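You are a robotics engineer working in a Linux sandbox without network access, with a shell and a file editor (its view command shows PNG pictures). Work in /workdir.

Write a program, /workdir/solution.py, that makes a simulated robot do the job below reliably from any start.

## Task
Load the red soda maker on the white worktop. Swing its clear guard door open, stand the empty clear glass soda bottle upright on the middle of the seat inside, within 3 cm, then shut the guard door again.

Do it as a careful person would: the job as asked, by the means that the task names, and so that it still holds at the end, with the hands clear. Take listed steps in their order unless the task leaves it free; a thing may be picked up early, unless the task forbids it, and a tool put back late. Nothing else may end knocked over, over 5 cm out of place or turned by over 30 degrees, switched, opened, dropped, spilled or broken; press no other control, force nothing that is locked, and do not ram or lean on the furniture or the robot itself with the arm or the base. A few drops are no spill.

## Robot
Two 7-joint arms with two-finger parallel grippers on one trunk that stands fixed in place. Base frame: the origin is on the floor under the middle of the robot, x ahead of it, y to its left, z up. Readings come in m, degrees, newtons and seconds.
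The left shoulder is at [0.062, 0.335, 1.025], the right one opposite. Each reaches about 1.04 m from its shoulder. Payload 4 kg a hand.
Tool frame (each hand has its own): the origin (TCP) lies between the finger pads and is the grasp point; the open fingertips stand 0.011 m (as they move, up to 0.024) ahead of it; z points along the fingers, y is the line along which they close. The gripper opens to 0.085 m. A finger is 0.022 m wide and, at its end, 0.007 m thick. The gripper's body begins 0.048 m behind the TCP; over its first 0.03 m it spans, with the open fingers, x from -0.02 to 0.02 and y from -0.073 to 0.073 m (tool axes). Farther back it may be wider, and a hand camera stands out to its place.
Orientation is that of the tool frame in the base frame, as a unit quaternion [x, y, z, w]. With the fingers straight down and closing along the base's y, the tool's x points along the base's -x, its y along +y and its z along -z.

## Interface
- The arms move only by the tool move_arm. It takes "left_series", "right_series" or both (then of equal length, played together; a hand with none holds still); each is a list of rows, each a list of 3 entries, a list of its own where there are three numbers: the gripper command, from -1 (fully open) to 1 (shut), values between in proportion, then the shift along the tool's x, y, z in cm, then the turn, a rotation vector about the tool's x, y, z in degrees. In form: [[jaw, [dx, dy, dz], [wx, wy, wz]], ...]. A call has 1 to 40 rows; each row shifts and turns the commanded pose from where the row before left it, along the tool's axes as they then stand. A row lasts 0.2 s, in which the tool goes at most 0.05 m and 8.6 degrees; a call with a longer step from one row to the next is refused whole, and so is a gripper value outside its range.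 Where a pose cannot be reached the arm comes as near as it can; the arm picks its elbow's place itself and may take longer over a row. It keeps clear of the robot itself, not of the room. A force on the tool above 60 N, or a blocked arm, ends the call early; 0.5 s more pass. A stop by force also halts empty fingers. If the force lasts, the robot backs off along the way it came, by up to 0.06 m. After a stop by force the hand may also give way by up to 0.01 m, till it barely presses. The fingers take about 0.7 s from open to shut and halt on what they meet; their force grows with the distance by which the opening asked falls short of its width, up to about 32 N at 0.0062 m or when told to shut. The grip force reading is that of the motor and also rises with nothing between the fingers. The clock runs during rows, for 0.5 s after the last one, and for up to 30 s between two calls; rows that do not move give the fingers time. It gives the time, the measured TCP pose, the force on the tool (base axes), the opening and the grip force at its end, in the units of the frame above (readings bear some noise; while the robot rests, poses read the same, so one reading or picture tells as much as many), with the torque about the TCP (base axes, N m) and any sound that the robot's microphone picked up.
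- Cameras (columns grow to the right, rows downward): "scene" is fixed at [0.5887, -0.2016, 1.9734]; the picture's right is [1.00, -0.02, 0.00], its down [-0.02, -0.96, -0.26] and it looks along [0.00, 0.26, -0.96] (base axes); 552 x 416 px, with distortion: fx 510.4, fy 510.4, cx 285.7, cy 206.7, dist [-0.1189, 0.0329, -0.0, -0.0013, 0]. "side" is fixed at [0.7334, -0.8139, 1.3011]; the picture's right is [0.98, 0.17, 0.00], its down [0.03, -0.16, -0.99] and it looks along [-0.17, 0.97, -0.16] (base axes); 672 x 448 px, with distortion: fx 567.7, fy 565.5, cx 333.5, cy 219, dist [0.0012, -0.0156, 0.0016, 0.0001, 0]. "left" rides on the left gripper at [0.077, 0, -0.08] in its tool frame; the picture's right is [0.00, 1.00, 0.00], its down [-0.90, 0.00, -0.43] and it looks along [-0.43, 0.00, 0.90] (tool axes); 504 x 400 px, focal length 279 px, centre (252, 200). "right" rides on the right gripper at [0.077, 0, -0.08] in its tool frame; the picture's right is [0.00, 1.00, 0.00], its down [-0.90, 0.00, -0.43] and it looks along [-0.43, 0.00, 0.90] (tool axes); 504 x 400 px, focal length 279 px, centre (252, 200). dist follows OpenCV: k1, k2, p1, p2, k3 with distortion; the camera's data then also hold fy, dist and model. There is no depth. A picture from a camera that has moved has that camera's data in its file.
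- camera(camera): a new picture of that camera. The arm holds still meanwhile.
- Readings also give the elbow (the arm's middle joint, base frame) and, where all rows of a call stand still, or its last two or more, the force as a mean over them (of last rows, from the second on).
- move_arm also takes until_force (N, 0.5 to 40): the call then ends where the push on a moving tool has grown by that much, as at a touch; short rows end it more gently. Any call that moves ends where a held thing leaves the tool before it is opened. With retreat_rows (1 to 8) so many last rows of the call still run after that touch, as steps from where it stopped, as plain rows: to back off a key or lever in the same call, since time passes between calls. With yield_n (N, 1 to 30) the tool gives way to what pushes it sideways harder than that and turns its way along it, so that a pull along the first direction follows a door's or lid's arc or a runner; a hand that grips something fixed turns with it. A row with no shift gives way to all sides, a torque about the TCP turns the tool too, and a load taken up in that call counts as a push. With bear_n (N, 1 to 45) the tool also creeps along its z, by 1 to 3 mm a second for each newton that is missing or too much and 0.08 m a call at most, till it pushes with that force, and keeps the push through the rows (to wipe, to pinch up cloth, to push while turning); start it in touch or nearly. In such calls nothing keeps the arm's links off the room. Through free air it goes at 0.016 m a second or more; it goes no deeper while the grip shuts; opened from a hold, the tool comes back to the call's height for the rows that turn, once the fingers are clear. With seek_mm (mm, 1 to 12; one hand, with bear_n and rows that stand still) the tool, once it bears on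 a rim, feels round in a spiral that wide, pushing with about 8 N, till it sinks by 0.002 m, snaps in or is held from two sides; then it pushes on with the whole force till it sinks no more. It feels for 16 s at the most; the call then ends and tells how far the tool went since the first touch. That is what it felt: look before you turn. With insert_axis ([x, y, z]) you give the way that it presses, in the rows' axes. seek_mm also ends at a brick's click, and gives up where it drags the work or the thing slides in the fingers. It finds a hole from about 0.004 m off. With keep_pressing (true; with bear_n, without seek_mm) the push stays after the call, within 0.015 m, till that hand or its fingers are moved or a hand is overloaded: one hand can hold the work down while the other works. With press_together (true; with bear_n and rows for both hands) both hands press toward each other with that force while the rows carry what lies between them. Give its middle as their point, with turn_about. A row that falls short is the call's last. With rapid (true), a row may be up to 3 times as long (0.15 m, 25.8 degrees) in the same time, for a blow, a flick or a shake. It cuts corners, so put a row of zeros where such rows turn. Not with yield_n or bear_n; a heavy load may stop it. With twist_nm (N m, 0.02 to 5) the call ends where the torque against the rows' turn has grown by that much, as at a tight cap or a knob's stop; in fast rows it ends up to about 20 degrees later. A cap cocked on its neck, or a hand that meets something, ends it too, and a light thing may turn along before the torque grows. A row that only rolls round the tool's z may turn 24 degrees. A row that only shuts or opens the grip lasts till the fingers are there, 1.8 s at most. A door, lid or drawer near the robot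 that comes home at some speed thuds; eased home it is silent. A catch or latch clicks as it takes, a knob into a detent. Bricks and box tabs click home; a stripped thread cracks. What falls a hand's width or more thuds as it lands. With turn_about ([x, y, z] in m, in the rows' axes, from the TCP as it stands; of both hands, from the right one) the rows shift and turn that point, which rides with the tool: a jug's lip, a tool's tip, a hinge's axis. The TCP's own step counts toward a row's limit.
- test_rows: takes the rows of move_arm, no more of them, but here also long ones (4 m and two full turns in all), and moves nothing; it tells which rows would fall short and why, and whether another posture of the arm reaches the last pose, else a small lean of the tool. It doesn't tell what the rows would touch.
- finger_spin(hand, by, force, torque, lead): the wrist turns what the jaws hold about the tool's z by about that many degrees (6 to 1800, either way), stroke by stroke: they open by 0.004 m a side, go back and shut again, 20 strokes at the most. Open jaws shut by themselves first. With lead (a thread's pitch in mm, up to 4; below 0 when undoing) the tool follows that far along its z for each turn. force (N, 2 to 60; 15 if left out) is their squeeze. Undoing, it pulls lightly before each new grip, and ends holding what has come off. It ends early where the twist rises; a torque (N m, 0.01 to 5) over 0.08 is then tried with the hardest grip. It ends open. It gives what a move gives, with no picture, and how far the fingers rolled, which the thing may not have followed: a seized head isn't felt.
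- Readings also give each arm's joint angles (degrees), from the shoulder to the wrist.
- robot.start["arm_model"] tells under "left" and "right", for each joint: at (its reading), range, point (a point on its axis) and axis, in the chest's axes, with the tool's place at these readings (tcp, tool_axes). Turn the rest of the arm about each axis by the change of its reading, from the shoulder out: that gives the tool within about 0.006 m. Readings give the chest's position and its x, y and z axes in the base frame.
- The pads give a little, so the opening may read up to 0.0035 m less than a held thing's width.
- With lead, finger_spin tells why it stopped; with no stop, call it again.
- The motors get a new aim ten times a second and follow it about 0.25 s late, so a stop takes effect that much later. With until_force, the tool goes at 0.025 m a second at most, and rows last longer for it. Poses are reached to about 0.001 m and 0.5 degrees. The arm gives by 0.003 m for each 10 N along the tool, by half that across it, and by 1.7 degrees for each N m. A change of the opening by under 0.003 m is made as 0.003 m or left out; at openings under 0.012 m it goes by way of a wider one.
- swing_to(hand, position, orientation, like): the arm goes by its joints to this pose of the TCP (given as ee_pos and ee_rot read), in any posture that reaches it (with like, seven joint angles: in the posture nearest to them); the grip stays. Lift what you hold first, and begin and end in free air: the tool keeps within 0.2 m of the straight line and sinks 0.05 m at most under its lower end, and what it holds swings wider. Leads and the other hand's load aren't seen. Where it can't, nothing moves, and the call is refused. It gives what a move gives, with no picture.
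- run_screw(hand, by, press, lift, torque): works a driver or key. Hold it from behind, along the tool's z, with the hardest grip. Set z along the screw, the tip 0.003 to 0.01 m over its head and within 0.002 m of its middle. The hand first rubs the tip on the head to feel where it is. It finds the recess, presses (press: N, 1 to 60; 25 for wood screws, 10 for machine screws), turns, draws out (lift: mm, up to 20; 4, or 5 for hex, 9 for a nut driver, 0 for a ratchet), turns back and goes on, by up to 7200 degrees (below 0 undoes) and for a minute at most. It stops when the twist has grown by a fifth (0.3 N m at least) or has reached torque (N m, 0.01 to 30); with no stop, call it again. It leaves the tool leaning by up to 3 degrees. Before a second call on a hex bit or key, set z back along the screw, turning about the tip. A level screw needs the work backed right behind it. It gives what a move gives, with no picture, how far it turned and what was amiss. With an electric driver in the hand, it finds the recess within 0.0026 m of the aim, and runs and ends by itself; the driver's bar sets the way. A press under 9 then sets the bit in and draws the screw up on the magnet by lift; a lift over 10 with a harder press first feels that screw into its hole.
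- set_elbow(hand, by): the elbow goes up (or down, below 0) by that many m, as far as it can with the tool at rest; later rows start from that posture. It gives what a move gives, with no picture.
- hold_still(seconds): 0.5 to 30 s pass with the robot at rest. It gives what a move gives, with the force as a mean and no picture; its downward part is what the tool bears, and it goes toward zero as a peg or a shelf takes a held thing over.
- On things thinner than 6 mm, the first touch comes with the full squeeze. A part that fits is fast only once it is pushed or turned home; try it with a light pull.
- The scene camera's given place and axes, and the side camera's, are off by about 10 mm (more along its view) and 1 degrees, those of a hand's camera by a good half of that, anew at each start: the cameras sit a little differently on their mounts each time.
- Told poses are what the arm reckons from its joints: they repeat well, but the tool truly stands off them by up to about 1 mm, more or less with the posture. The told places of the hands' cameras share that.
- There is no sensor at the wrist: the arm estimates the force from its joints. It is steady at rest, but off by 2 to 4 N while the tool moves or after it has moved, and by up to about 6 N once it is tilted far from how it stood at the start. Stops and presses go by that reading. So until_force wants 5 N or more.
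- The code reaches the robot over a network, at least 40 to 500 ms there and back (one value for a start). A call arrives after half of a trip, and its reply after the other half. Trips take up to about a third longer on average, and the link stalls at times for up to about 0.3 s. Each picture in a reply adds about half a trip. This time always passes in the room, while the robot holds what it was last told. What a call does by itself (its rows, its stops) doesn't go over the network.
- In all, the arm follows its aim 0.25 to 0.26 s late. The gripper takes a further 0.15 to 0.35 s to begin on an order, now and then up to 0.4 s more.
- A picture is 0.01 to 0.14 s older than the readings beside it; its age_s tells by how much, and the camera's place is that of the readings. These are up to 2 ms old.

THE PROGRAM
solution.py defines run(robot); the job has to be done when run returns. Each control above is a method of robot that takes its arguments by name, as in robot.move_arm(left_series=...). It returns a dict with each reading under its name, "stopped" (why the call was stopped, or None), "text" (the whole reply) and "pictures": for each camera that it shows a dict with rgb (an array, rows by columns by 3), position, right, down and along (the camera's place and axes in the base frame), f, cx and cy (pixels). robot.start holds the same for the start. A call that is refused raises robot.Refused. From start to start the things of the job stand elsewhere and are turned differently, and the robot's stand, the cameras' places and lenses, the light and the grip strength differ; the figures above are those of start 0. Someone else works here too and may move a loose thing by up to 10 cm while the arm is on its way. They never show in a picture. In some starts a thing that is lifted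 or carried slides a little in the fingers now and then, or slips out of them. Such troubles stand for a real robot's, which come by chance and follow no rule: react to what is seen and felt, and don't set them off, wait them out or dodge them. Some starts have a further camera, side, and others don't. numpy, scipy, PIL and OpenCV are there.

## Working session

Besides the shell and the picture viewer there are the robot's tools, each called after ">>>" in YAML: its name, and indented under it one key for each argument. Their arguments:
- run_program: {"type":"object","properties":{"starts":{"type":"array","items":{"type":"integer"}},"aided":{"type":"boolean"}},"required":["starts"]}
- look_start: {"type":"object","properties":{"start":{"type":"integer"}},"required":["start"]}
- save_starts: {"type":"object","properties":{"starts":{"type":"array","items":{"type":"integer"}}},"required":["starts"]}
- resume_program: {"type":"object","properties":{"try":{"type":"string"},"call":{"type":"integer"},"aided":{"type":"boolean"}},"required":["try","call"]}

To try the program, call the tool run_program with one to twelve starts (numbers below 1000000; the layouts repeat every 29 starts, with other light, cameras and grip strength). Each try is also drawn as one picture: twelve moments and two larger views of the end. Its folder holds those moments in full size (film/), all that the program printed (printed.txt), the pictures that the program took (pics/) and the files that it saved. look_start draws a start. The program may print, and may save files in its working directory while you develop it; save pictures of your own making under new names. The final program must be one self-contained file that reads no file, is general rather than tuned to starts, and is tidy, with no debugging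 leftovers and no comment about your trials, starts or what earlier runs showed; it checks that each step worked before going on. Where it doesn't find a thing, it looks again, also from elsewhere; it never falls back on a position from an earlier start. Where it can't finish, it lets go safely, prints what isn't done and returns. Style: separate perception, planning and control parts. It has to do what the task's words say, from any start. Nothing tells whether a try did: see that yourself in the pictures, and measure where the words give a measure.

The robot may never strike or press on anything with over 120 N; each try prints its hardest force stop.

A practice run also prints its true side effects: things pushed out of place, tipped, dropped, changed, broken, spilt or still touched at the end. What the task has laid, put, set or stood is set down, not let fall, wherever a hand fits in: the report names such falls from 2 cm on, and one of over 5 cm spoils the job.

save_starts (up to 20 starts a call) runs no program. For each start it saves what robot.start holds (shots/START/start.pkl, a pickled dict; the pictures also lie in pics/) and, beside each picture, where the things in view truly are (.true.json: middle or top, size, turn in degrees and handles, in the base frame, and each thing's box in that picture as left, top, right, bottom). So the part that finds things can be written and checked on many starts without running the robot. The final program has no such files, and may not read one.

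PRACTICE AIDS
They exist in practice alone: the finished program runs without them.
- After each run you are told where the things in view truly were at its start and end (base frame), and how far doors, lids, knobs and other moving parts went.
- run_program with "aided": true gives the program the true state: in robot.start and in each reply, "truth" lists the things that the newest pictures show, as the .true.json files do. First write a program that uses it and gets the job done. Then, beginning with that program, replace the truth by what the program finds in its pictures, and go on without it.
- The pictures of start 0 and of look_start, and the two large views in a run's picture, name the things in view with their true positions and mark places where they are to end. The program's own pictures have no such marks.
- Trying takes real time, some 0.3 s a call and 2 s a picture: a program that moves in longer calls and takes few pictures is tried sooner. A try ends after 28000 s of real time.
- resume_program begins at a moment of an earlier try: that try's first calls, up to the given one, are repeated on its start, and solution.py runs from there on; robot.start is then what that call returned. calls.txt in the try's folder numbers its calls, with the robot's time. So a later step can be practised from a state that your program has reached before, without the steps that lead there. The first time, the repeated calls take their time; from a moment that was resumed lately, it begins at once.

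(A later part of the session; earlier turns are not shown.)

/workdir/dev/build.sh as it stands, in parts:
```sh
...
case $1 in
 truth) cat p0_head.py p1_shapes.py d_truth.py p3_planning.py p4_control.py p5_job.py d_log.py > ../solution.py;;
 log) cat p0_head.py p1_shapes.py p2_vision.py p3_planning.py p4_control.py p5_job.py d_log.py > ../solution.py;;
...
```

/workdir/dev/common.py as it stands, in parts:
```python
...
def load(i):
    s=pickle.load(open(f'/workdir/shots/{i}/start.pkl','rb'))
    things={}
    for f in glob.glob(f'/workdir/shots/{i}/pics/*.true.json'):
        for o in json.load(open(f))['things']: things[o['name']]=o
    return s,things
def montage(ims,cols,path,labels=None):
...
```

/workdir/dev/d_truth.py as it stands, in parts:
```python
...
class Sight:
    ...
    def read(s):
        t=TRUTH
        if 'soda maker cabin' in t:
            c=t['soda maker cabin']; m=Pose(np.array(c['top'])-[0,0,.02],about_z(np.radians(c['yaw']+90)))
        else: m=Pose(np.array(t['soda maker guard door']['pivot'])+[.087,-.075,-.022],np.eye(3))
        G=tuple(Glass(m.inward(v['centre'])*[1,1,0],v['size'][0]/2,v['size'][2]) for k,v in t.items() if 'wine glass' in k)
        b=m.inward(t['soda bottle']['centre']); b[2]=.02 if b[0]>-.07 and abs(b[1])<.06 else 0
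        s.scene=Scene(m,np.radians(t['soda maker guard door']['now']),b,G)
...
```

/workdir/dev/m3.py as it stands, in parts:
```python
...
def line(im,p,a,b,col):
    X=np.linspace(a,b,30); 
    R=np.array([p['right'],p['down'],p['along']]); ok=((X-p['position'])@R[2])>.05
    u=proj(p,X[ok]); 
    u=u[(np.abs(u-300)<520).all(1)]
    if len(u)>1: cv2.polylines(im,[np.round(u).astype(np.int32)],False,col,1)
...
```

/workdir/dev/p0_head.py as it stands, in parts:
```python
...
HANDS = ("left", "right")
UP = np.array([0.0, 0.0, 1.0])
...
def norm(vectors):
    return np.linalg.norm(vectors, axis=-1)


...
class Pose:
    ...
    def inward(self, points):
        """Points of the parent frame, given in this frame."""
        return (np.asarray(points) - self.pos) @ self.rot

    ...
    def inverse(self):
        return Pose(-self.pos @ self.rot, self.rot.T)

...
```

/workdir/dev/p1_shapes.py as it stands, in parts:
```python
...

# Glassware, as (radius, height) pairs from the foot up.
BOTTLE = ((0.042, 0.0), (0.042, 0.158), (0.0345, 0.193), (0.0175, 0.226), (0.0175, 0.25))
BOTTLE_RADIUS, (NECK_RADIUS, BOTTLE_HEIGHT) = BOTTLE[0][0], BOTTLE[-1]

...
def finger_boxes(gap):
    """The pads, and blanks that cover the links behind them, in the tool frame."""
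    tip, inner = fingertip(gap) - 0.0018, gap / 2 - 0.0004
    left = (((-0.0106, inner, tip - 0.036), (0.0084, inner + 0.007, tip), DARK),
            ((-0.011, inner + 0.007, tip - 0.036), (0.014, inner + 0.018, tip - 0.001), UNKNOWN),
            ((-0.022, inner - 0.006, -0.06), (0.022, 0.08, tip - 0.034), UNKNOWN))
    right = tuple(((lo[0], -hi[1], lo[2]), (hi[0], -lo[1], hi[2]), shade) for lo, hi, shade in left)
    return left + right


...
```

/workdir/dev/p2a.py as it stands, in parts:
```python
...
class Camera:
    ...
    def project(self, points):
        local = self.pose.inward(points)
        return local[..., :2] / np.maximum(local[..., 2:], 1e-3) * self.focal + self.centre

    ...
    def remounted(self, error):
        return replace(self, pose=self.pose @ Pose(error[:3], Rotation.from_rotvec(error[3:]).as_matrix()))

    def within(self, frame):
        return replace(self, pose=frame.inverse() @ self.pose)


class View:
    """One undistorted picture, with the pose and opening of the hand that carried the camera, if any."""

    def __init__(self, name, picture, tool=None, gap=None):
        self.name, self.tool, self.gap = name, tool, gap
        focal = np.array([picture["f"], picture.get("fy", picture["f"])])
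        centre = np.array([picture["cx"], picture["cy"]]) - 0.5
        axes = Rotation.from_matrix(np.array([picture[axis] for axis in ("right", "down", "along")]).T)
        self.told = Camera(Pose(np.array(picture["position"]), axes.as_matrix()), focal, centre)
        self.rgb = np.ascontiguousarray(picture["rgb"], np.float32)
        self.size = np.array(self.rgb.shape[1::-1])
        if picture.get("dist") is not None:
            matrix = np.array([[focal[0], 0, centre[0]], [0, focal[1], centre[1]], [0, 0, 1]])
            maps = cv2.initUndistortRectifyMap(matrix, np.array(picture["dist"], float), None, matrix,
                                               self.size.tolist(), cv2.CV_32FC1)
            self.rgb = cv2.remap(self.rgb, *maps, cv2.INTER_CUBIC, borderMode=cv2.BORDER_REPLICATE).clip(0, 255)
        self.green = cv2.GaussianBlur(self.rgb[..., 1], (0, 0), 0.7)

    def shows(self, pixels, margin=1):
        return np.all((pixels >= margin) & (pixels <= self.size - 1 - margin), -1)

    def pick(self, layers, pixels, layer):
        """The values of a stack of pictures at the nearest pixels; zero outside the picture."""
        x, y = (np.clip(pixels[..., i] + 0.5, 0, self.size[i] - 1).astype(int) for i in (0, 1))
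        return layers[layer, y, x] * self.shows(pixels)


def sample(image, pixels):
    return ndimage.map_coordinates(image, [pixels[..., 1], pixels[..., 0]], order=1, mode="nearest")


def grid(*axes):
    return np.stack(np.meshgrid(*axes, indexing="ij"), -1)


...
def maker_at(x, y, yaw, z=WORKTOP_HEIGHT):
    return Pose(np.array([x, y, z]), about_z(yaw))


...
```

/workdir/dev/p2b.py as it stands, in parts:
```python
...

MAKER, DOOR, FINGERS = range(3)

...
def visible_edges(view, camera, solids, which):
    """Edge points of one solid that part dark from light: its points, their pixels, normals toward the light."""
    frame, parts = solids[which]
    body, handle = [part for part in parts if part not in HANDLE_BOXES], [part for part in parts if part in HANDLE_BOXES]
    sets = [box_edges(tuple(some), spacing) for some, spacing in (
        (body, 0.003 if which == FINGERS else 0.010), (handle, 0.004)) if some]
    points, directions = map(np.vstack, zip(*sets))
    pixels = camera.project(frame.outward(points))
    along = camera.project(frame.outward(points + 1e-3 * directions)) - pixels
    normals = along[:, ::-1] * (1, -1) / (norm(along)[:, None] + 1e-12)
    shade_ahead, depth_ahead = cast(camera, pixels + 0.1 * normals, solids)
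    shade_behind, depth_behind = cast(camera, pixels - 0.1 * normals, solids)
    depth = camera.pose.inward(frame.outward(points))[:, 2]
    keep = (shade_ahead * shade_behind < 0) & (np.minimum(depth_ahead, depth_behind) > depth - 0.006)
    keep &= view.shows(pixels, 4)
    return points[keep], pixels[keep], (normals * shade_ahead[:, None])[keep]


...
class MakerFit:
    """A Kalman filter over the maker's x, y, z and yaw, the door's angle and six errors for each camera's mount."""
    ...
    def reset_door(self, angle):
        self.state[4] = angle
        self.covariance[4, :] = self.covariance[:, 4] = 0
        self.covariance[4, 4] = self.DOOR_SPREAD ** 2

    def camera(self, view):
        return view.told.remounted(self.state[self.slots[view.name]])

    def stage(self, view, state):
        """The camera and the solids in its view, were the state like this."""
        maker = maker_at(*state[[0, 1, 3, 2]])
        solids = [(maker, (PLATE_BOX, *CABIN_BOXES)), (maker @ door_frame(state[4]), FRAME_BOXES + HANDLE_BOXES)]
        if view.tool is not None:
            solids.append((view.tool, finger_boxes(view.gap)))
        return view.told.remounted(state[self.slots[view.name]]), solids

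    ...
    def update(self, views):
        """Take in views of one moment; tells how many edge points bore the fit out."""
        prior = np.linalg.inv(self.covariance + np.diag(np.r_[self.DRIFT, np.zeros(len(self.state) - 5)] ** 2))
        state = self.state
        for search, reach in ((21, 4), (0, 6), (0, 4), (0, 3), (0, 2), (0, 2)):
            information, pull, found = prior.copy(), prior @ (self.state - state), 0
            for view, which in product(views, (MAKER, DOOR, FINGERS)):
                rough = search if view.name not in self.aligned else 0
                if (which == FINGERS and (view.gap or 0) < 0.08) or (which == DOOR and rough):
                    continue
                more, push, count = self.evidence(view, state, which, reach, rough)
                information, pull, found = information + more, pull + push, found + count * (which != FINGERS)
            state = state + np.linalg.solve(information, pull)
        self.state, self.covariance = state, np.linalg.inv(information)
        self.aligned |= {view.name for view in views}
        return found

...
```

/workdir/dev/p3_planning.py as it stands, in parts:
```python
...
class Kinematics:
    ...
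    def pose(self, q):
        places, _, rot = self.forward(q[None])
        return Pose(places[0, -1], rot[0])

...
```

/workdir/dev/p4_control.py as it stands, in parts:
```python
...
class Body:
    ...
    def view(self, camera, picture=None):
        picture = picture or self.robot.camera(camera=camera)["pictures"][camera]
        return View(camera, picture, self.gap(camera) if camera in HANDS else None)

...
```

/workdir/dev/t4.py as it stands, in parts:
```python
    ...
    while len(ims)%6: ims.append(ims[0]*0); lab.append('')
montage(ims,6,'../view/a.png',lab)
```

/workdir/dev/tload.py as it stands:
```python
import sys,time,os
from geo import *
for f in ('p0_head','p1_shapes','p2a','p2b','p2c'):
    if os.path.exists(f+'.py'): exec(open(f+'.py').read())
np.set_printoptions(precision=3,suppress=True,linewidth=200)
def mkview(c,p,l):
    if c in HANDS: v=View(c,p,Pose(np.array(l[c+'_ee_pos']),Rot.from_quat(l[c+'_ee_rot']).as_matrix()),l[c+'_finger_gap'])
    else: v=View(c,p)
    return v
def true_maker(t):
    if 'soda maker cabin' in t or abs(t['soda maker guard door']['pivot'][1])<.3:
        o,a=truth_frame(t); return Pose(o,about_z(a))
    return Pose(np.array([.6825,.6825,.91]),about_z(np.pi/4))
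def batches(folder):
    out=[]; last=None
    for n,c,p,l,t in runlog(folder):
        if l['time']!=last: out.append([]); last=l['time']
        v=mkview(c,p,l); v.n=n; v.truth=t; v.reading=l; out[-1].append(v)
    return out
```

View /workdir/view/a.png

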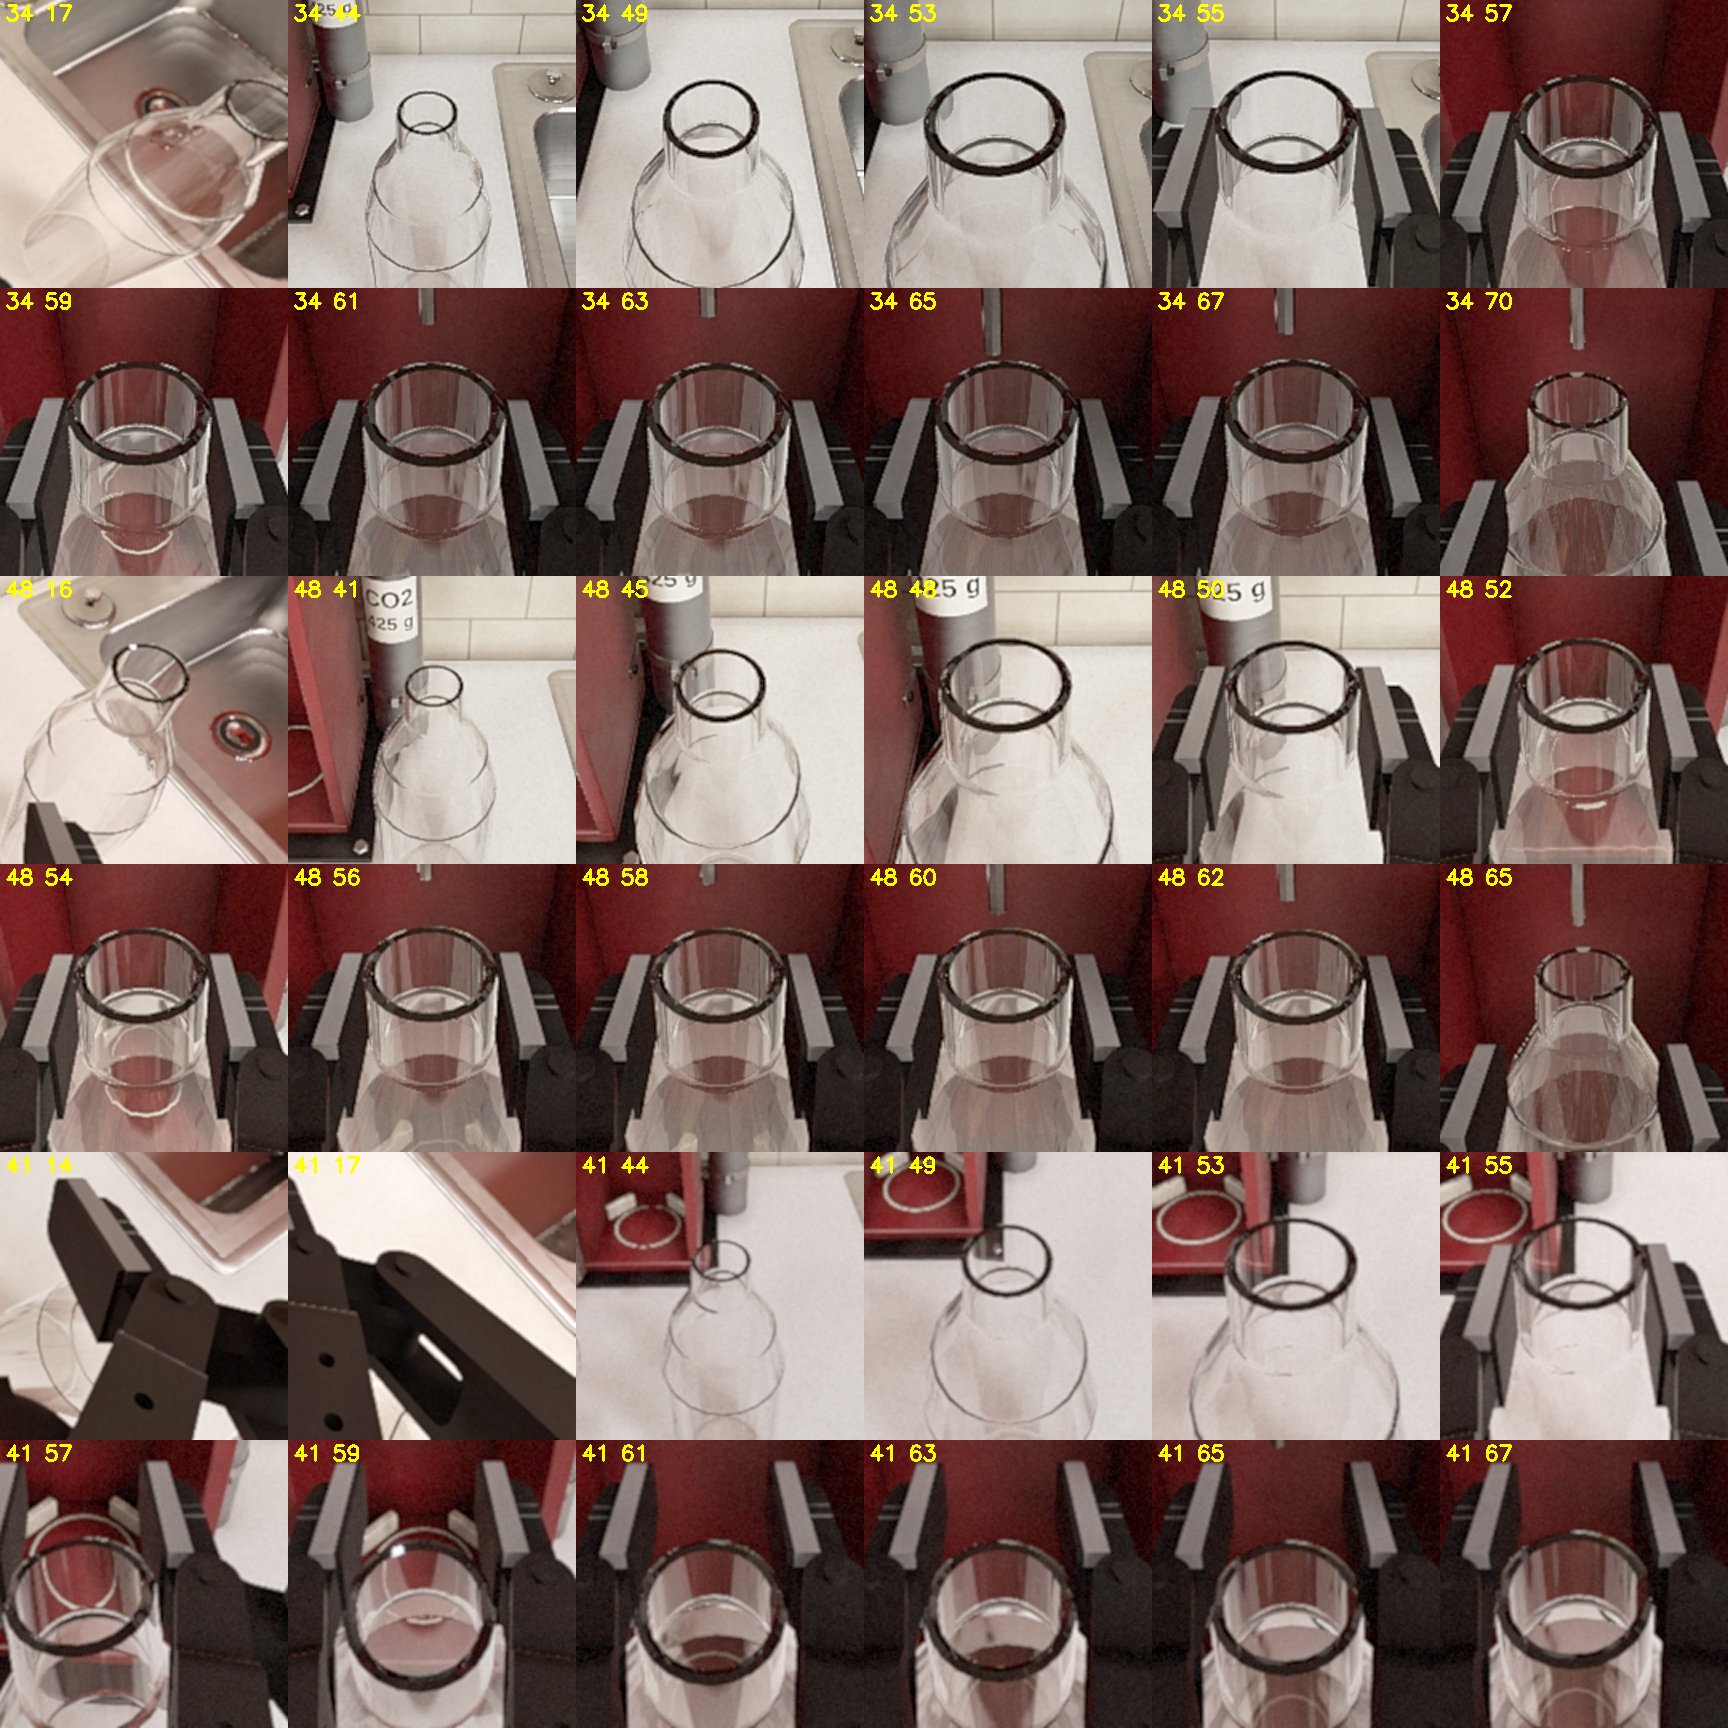

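```bash
cd /workdir/dev; cat > t5.py <<'E'
exec(open('tload.py').read())
for i in range(0,29,2):
    s,t=load(i); o=[]
    for c in HANDS:
        v=mkview(c,s['pictures'][c],s); m=v.tool.inverse()@v.told.pose
        o+=[m.pos*1000,np.degrees(np.arctan2(m.rot[0,2],m.rot[2,2])).round(2),v.told.focal[0].round(1),v.size]
    print(i,*o)
for f in ('009_start34','009_start48'):
    M=[]
    for b in batches('/workdir/runs/'+f):
        for v in b:
            if v.name=='right':
                m=v.tool.inverse()@v.told.pose; M.append(np.r_[m.pos*1000,Rot.from_matrix(m.rot).as_rotvec(True)])
    print(np.mean(M,0),np.std(M,0)); print(np.array(M)[:14])
E
python t5.py
```

```text
0 [ 75.7  -1.  -79.8] -25.46 278.9 [504 400] [ 77.039  -0.7   -80.454] -25.39 278.9 [504 400]
2 [ 76.041   0.941 -79.554] -25.45 278.9 [504 400] [ 76.1   0.  -80.3] -25.49 278.9 [504 400]
4 [ 75.941  -0.959 -79.55 ] -25.52 278.9 [504 400] [ 77.561  -0.4   -80.545] -25.58 278.9 [504 400]
6 [ 78.166  -1.746 -79.14 ] -25.62 278.9 [504 400] [ 77.638   0.033 -80.756] -25.53 278.9 [504 400]
8 [ 75.1   0.1 -79.3] -25.49 278.9 [504 400] [ 76.518  -0.797 -80.396] -25.6 278.9 [504 400]
10 [ 78.7  -0.2 -79.2] -25.45 278.9 [504 400] [ 77.5   0.2 -80.6] -25.47 278.9 [504 400]
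12 [ 78.8  -0.8 -79.6] -25.56 278.9 [504 400] [ 77.442   0.429 -80.556] -25.56 278.9 [504 400]
14 [ 75.     -0.241 -79.301] -25.34 278.9 [504 400] [ 76.8  -1.  -80.4] -25.36 278.9 [504 400]
16 [ 75.242   1.2   -79.051] -25.4 278.9 [504 400] [ 76.1  -0.4 -80.6] -25.44 278.9 [504 400]
18 [ 78.9   0.5 -79.5] -25.49 278.9 [504 400] [ 77.18    0.784 -80.611] -25.41 278.9 [504 400]
20 [ 77.444   1.186 -79.358] -25.42 278.9 [504 400] [ 76.8   0.6 -80.4] -25.46 278.9 [504 400]
22 [ 76.822  -1.447 -79.593] -25.57 278.9 [504 400] [ 77.3  -0.2 -80.4] -25.48 278.9 [504 400]
24 [ 76.9   1.2 -77.2] -25.48 278.9 [504 400] [ 76.561   0.7   -80.547] -25.49 278.9 [504 400]
26 [ 78.7  -0.6 -79.5] -25.4 278.9 [504 400] [ 77.8   0.8 -80.5] -25.42 278.9 [504 400]
28 [ 75.66    0.349 -79.449] -25.51 278.9 [504 400] [ 76.239  -0.539 -80.354] -25.41 278.9 [504 400]
[ 77.338   0.415 -80.802 -19.887 -20.01   88.355] [0.351 0.381 0.258 0.064 0.057 0.062]
[[ 77.378  -0.6   -80.71  -19.985 -19.967  88.256]
 [ 77.279   0.147 -81.003 -20.002 -20.053  88.231]
 [ 77.197   0.376 -81.157 -19.883 -19.981  88.376]
 [ 77.243   0.389 -81.323 -19.879 -19.973  88.375]
 [ 77.561   0.662 -80.807 -19.898 -20.016  88.348]
 [ 77.216   0.586 -81.105 -19.827 -20.05   88.397]
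 [ 77.13    0.613 -80.591 -19.947 -20.027  88.446]
 [ 77.49    1.04  -80.741 -19.81  -20.035  88.334]
 [ 77.825   0.851 -80.609 -19.836 -20.098  88.375]
 [ 77.086   0.106 -80.772 -19.779 -19.92   88.471]
 [ 77.065   0.218 -80.669 -19.891 -20.012  88.35 ]
 [ 78.372   0.817 -80.295 -19.983 -20.097  88.345]
 [ 76.581   0.714 -80.744 -19.837 -19.998  88.396]
 [ 77.497   0.607 -80.651 -19.982 -19.903  88.404]]
[ 77.697   0.558 -79.493 -19.905 -19.989  88.383] [0.456 0.598 0.448 0.108 0.059 0.094]
[[ 76.     -0.5   -80.5   -20.056 -19.981  88.32 ]
 [ 78.046   0.682 -79.84  -20.06  -19.961  88.282]
 [ 77.817   1.03  -79.801 -19.96  -20.018  88.329]
 [ 77.804   1.014 -80.071 -19.978 -19.964  88.429]
 [ 77.792   0.463 -78.973 -19.916 -20.084  88.395]
 [ 77.342   0.837 -79.36  -19.905 -20.034  88.326]
 [ 78.063  -0.147 -79.282 -19.942 -19.994  88.425]
 [ 77.446   0.084 -79.008 -20.029 -19.958  88.366]
 [ 78.082   0.715 -79.284 -19.888 -20.03   88.412]
 [ 77.834   0.944 -78.618 -19.901 -20.044  88.413]
 [ 78.046   0.46  -79.379 -19.88  -20.002  88.331]
 [ 77.893   0.083 -79.657 -19.801 -20.043  88.403]
 [ 77.914   0.583 -79.345 -19.894 -20.037  88.401]
 [ 77.94    0.244 -79.092 -19.955 -20.042  88.306]]
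```

```bash
cd /workdir/dev; python - <<'E'
import re
s=open('p2a.py').read()
s=s.replace('''    """One undistorted picture, with the pose and opening of the hand that carried the camera, if any."""

    def __init__(self, name, picture, tool=None, gap=None):
        self.name, self.tool, self.gap = name, tool, gap
''','''    """One undistorted picture, with the pose and opening of the hand that carried the camera, if any."""

    def __init__(self, name, picture, gap=None):
        self.name, self.gap = name, gap
''')
s=s.replace('''        self.rgb = np.ascontiguousarray(picture["rgb"], np.float32)
''','''        self.tool = self.told.pose @ HAND_CAMERA.inverse() if name in HANDS else None
        self.rgb = np.ascontiguousarray(picture["rgb"], np.float32)
''')
open('p2a.py','w').write(s)
s=open('p1_shapes.py').read()
s=s.replace('''# Glassware, as''','''HAND_CAMERA = Pose(np.array([0.077, 0.0, -0.08]), Rotation.from_euler("zy", (90, -25.5), degrees=True).as_matrix())

# Glassware, as''')
s=s.replace('''    """The pads, and blanks that cover the links behind them, in the tool frame."""''','''    """For each finger, its pad and blanks that cover the links behind it, in the tool frame."""''')
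s=s.replace("    return left + right\n","    return left, right\n")
open('p1_shapes.py','w').write(s)
s=open('tload.py').read()
s=s.replace("v=View(c,p,Pose(np.array(l[c+'_ee_pos']),Rot.from_quat(l[c+'_ee_rot']).as_matrix()),l[c+'_finger_gap'])","v=View(c,p,l[c+'_finger_gap'])")
open('tload.py','w').write(s)
s=open('p2b.py').read()
s=s.replace("MAKER, DOOR, FINGERS = range(3)","MAKER, DOOR, *FINGERS = range(4)")
s=s.replace("0.003 if which == FINGERS else","0.003 if which in FINGERS else")
s=s.replace("solids.append((view.tool, finger_boxes(view.gap)))","solids += [(view.tool, finger) for finger in finger_boxes(view.gap)]")
s=s.replace("product(views, (MAKER, DOOR, FINGERS))","product(views, (MAKER, DOOR, *FINGERS))")
s=s.replace("(which == FINGERS and","(which in FINGERS and").replace("(which != FINGERS)","(which not in FINGERS)")
open('p2b.py','w').write(s)
E
cat > t6.py <<'E'
exec(open('tload.py').read())
print(HAND_CAMERA.rot.T)
C=[]
for f in sorted(glob.glob('/workdir/runs/00[89]*')):
    for b in batches(f)[:12]:
        for v in b:
            for k,t in v.truth.items():
                if 'wine glass' in k:
                    c=np.array(t['centre']); px=v.told.project(c); d=v.told.pose.inward(c)[2]
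                    el=np.degrees(np.arctan2(v.told.pose.pos[2]-c[2],norm((v.told.pose.pos-c)[:2])))
                    if v.shows(px,70) and d>0: C.append((d/v.told.focal[0]*(1+el/40),k,f,v,t))
ims=[];lab=[]
for name in ('white','red'):
    seen=set()
    for sc,k,f,v,t in sorted(C,key=lambda c:c[0]):
        if name in k and (f,v.name) not in seen and len(seen)<4:
            seen.add((f,v.name)); c=np.array(t['centre']); c[2]=.91
            w=c-v.told.pose.pos; w[2]=0; w/=norm(w); side=np.cross(w,UP)
            g=grid(np.arange(.24,-.03,-.0005),np.arange(-.08,.08,.0005)); P=c+g[...,:1]*UP+g[...,1:]*side
            im=np.dstack([sample(v.rgb[...,i],v.told.project(P)) for i in range(3)]).astype(np.uint8).copy()
            for z in np.arange(0,.24,.02): y=int((.24-z)/.0005); cv2.line(im,(0,y),(12,y),(0,0,255)); cv2.putText(im,'%d'%round(z*1000),(14,y+4),0,.4,(0,0,255))
            for r in np.arange(-.06,.061,.02): x=int((r+.08)/.0005); cv2.line(im,(x,530),(x,540),(0,0,255))
            ims.append(im); lab.append(name+v.name); print(t['size'],t['centre'])
montage(ims,4,'../view/a.png',lab)
E
python t6.py
```

```text
[[ 0.     1.     0.   ]
 [-0.903  0.    -0.431]
 [-0.431  0.     0.903]]
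[0.074, 0.07, 0.195] [0.582, 0.22, 1.007]
[0.074, 0.07, 0.195] [0.675, 0.178, 1.007]
[0.074, 0.07, 0.195] [0.703, 0.22, 1.007]
[0.074, 0.07, 0.195] [0.625, 0.049, 1.007]
[0.088, 0.084, 0.215] [0.558, 0.3, 1.017]
[0.088, 0.084, 0.215] [0.582, 0.35, 1.017]
[0.088, 0.084, 0.215] [0.582, 0.35, 1.017]
[0.088, 0.084, 0.215] [0.703, 0.35, 1.017]
```

View /workdir/view/a.png

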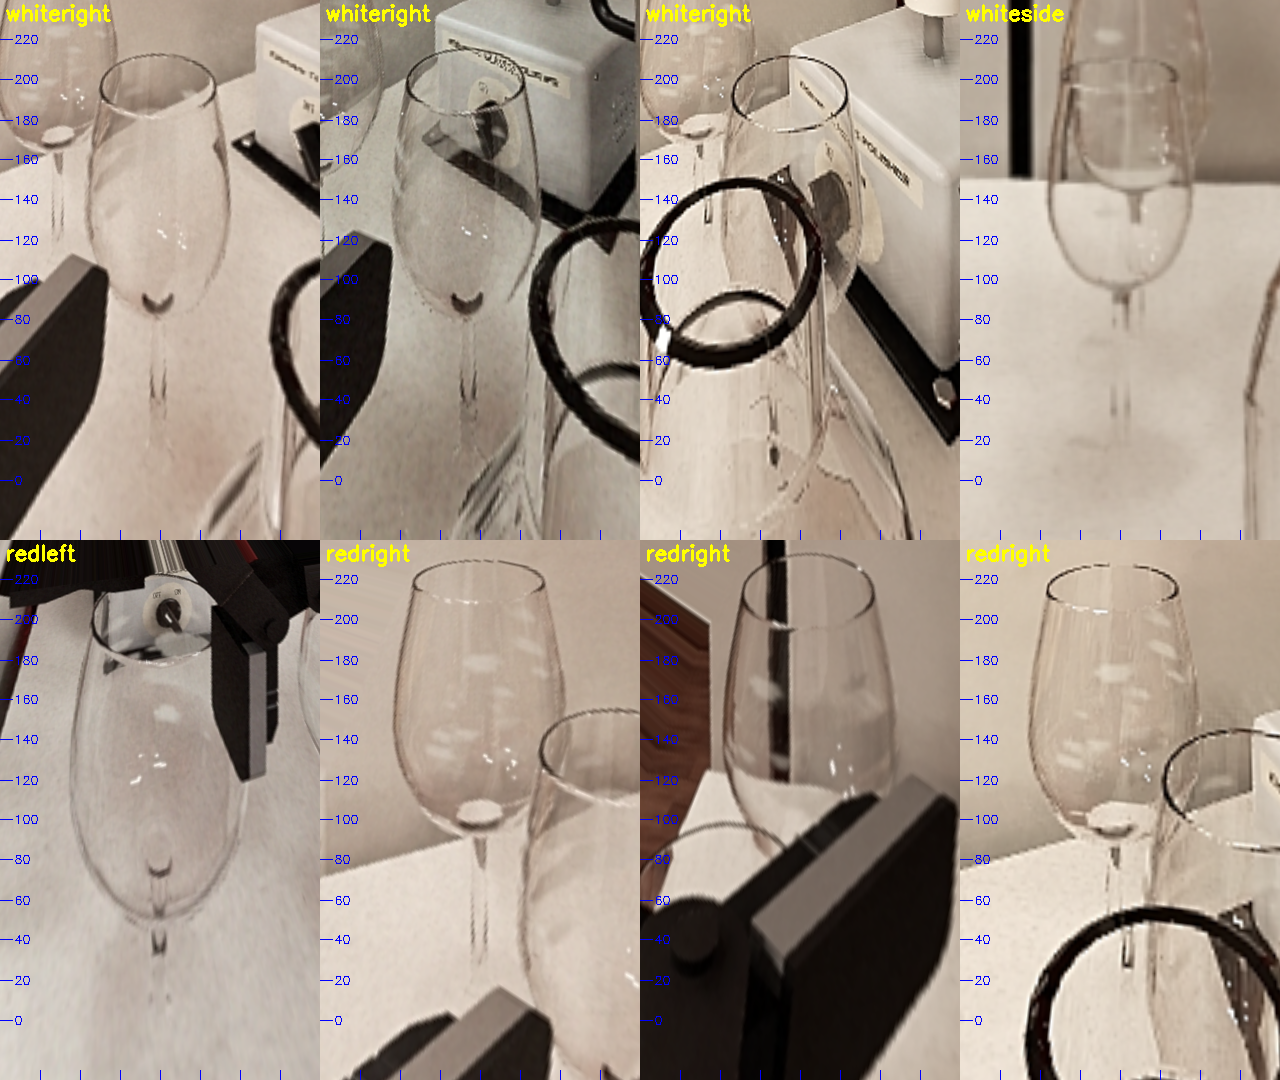

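```bash
cd /workdir/dev; python - <<'E'
s=open('p1_shapes.py').read()
s=s.replace('''BOTTLE_RADIUS, (NECK''','''WINE_GLASSES = (
    ((0.012, 0.090), (0.026, 0.105), (0.033, 0.122), (0.035, 0.142), (0.033, 0.168), (0.029, 0.195)),
    ((0.014, 0.093), (0.031, 0.109), (0.040, 0.128), (0.042, 0.150), (0.039, 0.182), (0.033, 0.215)),
)
BOTTLE_RADIUS, (NECK''')
open('p1_shapes.py','w').write(s)
E
cat > t7.py <<'E'
exec(open('tload.py').read())
# rectified bottle views, averaged, to see which lines are steady
import io,contextlib,pickle
D=[]
for f in sorted(glob.glob('/workdir/runs/00[89]*')):
    B=batches(f); m=true_maker(B[0][0].truth)
    F=MakerFit([v.name for v in B[0]],m.pos[0],m.pos[1],np.arctan2(m.rot[1,0],m.rot[0,0])); last=0; keep=[]
    for b in B[1:45]:
        td=b[0].truth['soda maker guard door']['now']
        if abs(td-last)>5: F.reset_door(np.radians(td)); last=td
        F.update(b)
        keep.append((b,F.state.copy(),F.slots))
    D.append((f,m,keep)); print(f,F.state[:5])
pickle.dump([(f,m.pos,m.rot,[([ (v.n,v.name) for v in b],st,sl) for b,st,sl in keep]) for f,m,keep in D],open('states.pkl','wb'))
ims=[];lab=[]
for f,m,keep in D[::2]:
    b,st,sl=keep[0]
    for v in b[:4]:
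        cam=v.told.remounted(keep[-1][1][sl[v.name]])
        c=np.array(v.truth['soda bottle']['centre']); c[2]=.91
        w=c-cam.pose.pos; w[2]=0; w/=norm(w); side=np.cross(w,UP)
        px=cam.project(c+np.outer([0,.25],UP)); mid=px.mean(0).astype(int); r=int(max(np.abs(px[0]-px[1]).max()/2+25,50))
        im=cv2.warpAffine(v.rgb,np.array([[150/r,0,150-mid[0]*150/r],[0,150/r,150-mid[1]*150/r]]),(300,300),flags=cv2.INTER_CUBIC).clip(0,255).astype(np.uint8)
        ims.append(im); lab.append(f[-2:]+v.name)
montage(ims,6,'../view/a.png',lab)
E
python t7.py
```

```text
/workdir/runs/008_start0 [ 0.914 -0.001  0.91  -0.002  0.002]
/workdir/runs/008_start3 [ 0.918 -0.003  0.911 -0.003 -0.007]
/workdir/runs/009_start28 [ 0.965 -0.001  0.909 -0.004  1.85 ]
/workdir/runs/009_start34 [0.915 0.001 0.911 0.003 0.005]
/workdir/runs/009_start35 [0.682 0.68  0.91  0.787 0.007]
/workdir/runs/009_start38 [ 0.963 -0.     0.912  0.001  0.003]
/workdir/runs/009_start41 [ 0.914  0.001  0.909 -0.002  1.841]
/workdir/runs/009_start45 [ 0.914 -0.051  0.91  -0.001  0.006]
/workdir/runs/009_start46 [ 0.916  0.001  0.911 -0.001  1.841]
/workdir/runs/009_start48 [0.917 0.001 0.91  0.002 0.017]
/workdir/runs/009_start51 [ 0.915 -0.002  0.911 -0.002  0.003]
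/workdir/runs/009_start54 [ 0.916  0.001  0.911 -0.001  0.   ]
```

View /workdir/view/a.png

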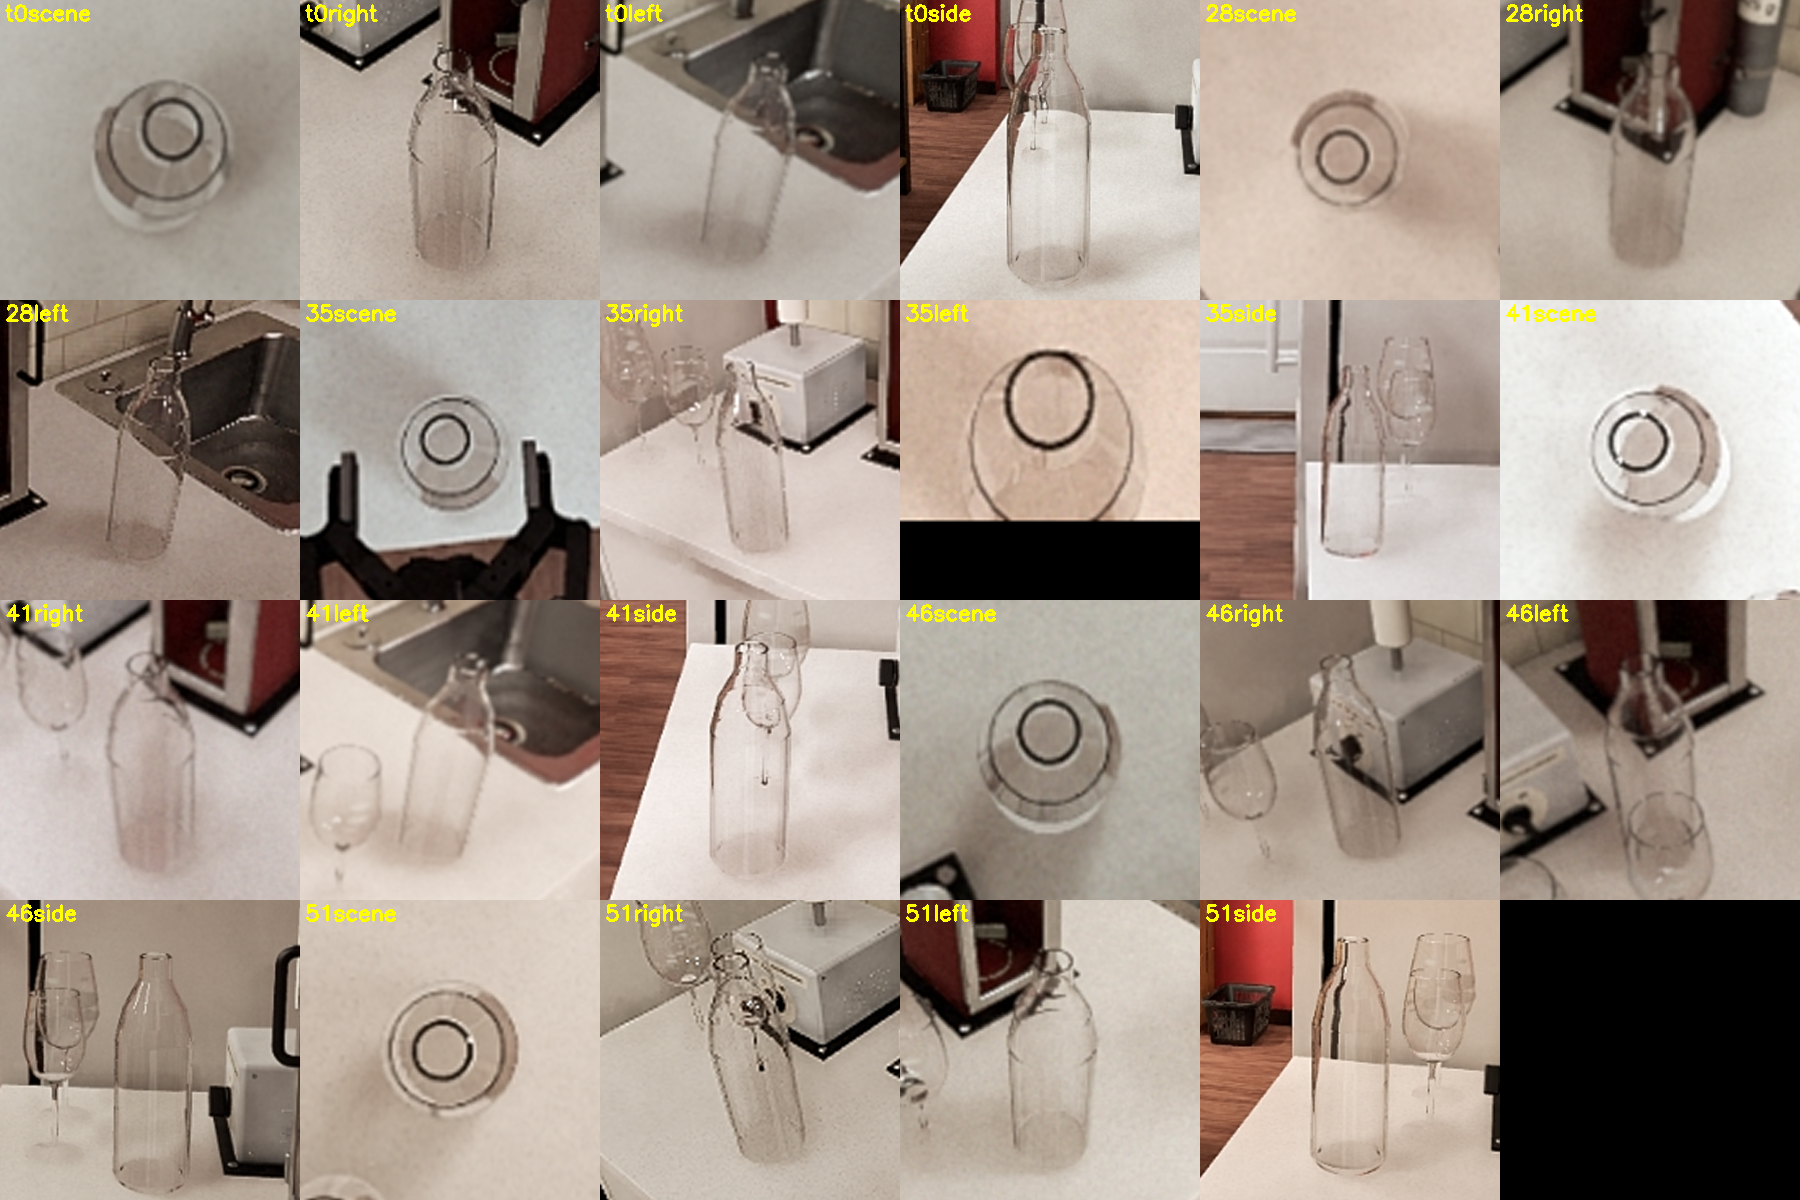

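```bash
cd /workdir/dev; cat > p2c.py <<'E'


# Finding glassware by the thin dark lines of its outline

DIRECTIONS = 12


def line_layers(image, blur, contrast):
    """For each direction, how much each pixel looks like a dark line that runs that way, from -1 to 1."""
    image = np.log(image + 30)
    xx, xy, yy = (ndimage.gaussian_filter(image, blur, order) for order in ((0, 2), (1, 1), (2, 0)))
    angles = np.arange(DIRECTIONS, dtype=np.float32)[:, None, None] * np.pi / DIRECTIONS
    bends = np.sin(angles) ** 2 * xx - np.sin(2 * angles) * xy + np.cos(angles) ** 2 * yy
    return np.tanh(bends / (contrast * np.median(np.abs(bends[::6])) + 1e-4))


def line_scores(view, camera, layers, starts, ends):
    """How surely dark lines lie along each set of short strokes."""
    starts, ends = camera.project(starts), camera.project(ends)
    strokes = ends - starts
    direction = np.round(np.arctan2(strokes[..., 1], strokes[..., 0]) * DIRECTIONS / np.pi).astype(int) % DIRECTIONS
    lengths = np.minimum(norm(strokes), 4)
    return np.sum(view.pick(layers, (starts + ends) / 2, direction) * lengths, -1) / np.sqrt(lengths.sum(-1) + 1)


def circle(radius, height, angles):
    return np.stack(np.broadcast_arrays(radius * np.cos(angles), radius * np.sin(angles), height), -1)


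def outline(eye, feet, profile, rings):
    """Strokes along the rings and the silhouette of round things that stand at these places."""
    radii, heights = np.transpose(profile)
    z = np.linspace(heights[0], heights[-1], int(np.ptp(heights) / 0.01))
    r = np.interp(z, heights, radii) - 0.0007
    x, y, above = (eye - feet).T[..., None]
    cosine = (r[1:] + np.diff(r) / np.diff(z) * (above - z[1:])) / np.hypot(x, y)
    shown, turn = (np.abs(cosine) < 1)[..., None], np.arccos(np.clip(cosine, -1, 1))
    starts, ends = [], []
    for angles in (np.arctan2(y, x) + turn, np.arctan2(y, x) - turn):
        starts.append(circle(r[1:], z[1:], angles) * shown)
        ends.append(circle(r[:-1], z[:-1], angles) * shown)
    for ring in rings:
        points = np.tile(circle(*ring, np.linspace(0, 2 * np.pi, 21)), (len(feet), 1, 1)) * (1.008, 1.008, 1)
        starts.append(points[:, 1:])
        ends.append(points[:, :-1])
    return feet[:, None] + np.hstack(starts), feet[:, None] + np.hstack(ends)
E
cat > t8.py <<'E'
exec(open('tload.py').read())
import pickle
def surveys(pat='*'):
    for f,mp,mr,keep in pickle.load(open('states.pkl','rb')):
        B=batches(f); m=Pose(mp,mr); k=0
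        for b,(ids,st,sl) in zip(B[1:],keep):
            if len(b)>2 and all(v.tool is None or v.tool.pos[2]>1.36 for v in b) and k<2 and b[0].truth['soda bottle']['tilt']<3 and b[0].truth['soda bottle']['centre'][2]<1.04:
                k+=1; b=list({v.name:v for v in b}.values())
                M=maker_at(*st[[0,1,3,2]])
                yield f[14:],b,[v.told.remounted(st[sl[v.name]]).within(M) for v in b],M,b[0].truth
SH={'soda bottle':(BOTTLE,((.016,.25),(.0345,.193))),'spotted white wine glass':(WINE_GLASSES[0],(WINE_GLASSES[0][-1],)),'spotted red wine glass':(WINE_GLASSES[1],(WINE_GLASSES[1][-1],))}
if __name__=='__main__':
  blur,con,step=map(float,sys.argv[1:4])
  G=grid(np.arange(-.44,.05,step),np.arange(-.34,.46,step),[0.])[:,:,0]
  ims=[]
  for name,V,C,M,t in surveys():
    t0=time.time(); L=[line_layers(v.rgb.mean(2),blur,con) for v in V]; print(name,end=' ')
    for k,(prof,rings) in SH.items():
        maps=[line_scores(v,c,l,*outline(c.pose.pos,G.reshape(-1,3),prof,rings)).reshape(G.shape[:2]) for v,c,l in zip(V,C,L)]
        mf=[ndimage.maximum_filter(a,5) for a in maps]; S=sum(mf)
        if k not in t: print('| -',end=' '); continue
        p=M.inward(t[k]['centre']); d=norm(G[...,:2]-p[:2]); near=d<.012
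        oth=np.min([norm(G[...,:2]-M.inward(t[o]['centre'])[:2]) for o in SH if o in t and (o==k or 'wine' in o and 'wine' in k)],0)>.04
        print('|','%.0f/%.0f'%(S[near].max(),S[oth].max()),'('+' '.join('%.0f'%a[near].max() for a in mf)+')',end=' ')
        if len(ims)<18: ims.append((np.clip(S/S.max(),0,1)*255).astype(np.uint8))
    print('%.0fs'%(time.time()-t0))
  montage(ims,6,'../view/a.png')
E
python t8.py 1.0 4 .003
```

```text
008_start0 | 22/17 (2 6 7 8) | 23/15 (4 6 8 5) | 17/13 (3 7 3 5) 7s
008_start0 | 20/18 (2 4 7 8) | 20/16 (2 6 8 6) | 18/15 (3 8 5 5) 6s
008_start3 | 20/17 (4 6 5 6) | 26/18 (8 7 7 6) | 26/16 (6 7 5 8) 6s
008_start3 | 16/18 (3 3 5 6) | 26/17 (7 6 7 6) | 25/15 (7 7 4 7) 6s
009_start28 | 18/14 (10 9 6) | - | - 5s
009_start28 | 19/16 (10 6 5) | 17/15 (9 5 4) | 17/15 (8 5 4) 5s
009_start34 | 19/18 (10 4 5 2) | 26/16 (8 4 7 6) | 25/15 (7 6 5 7) 6s
009_start34 | 24/19 (12 5 4 3) | 26/18 (7 4 9 6) | 28/16 (8 5 7 8) 6s
009_start35 | 17/17 (7 5 1 5) | 13/17 (6 2 3 3) | 20/18 (8 6 3 4) 6s
009_start35 | 19/18 (9 6 3 3) | 16/17 (9 3 3 3) | 18/17 (8 5 3 3) 6s
009_start38 | 16/17 (7 4 3 4) | 19/14 (8 5 5 1) | 18/14 (6 7 4 0) 6s
009_start38 | 13/19 (5 3 2 3) | 17/15 (6 4 7 1) | 19/14 (6 8 4 1) 6s
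009_start41 | 19/15 (5 4 6 6) | 18/15 (5 5 6 3) | 23/16 (8 5 4 6) 6s
009_start41 | 23/19 (9 5 7 5) | 24/17 (9 6 7 2) | 26/19 (7 6 6 7) 6s
009_start45 | 17/14 (8 7 7) | 24/14 (9 7 7) | 21/17 (8 7 6) 4s
009_start45 | 18/15 (8 6 6) | 26/13 (9 7 10) | 21/15 (7 7 7) 5s
009_start46 | 18/16 (6 5 4 4) | 22/14 (7 5 9 1) | 23/13 (9 5 5 4) 6s
009_start46 | 15/16 (3 6 6 4) | 21/15 (5 6 10 2) | 21/14 (5 6 6 4) 6s
009_start48 | 11/17 (4 5 4) | 13/13 (1 5 7) | 13/12 (1 6 6) 5s
009_start48 | 12/14 (3 6 5) | 15/14 (3 5 7) | 14/13 (2 6 6) 4s
009_start51 | 14/17 (4 3 3 4) | - | - 6s
009_start51 | 18/18 (4 6 5 3) | 18/16 (8 3 4 3) | 18/16 (2 8 4 5) 6s
009_start54 | 18/20 (5 7 2 6) | 25/16 (8 5 9 3) | 19/19 (2 6 4 7) 6s
009_start54 | 17/18 (6 6 1 6) | 22/15 (5 6 8 4) | 21/19 (2 6 6 7) 6s
```

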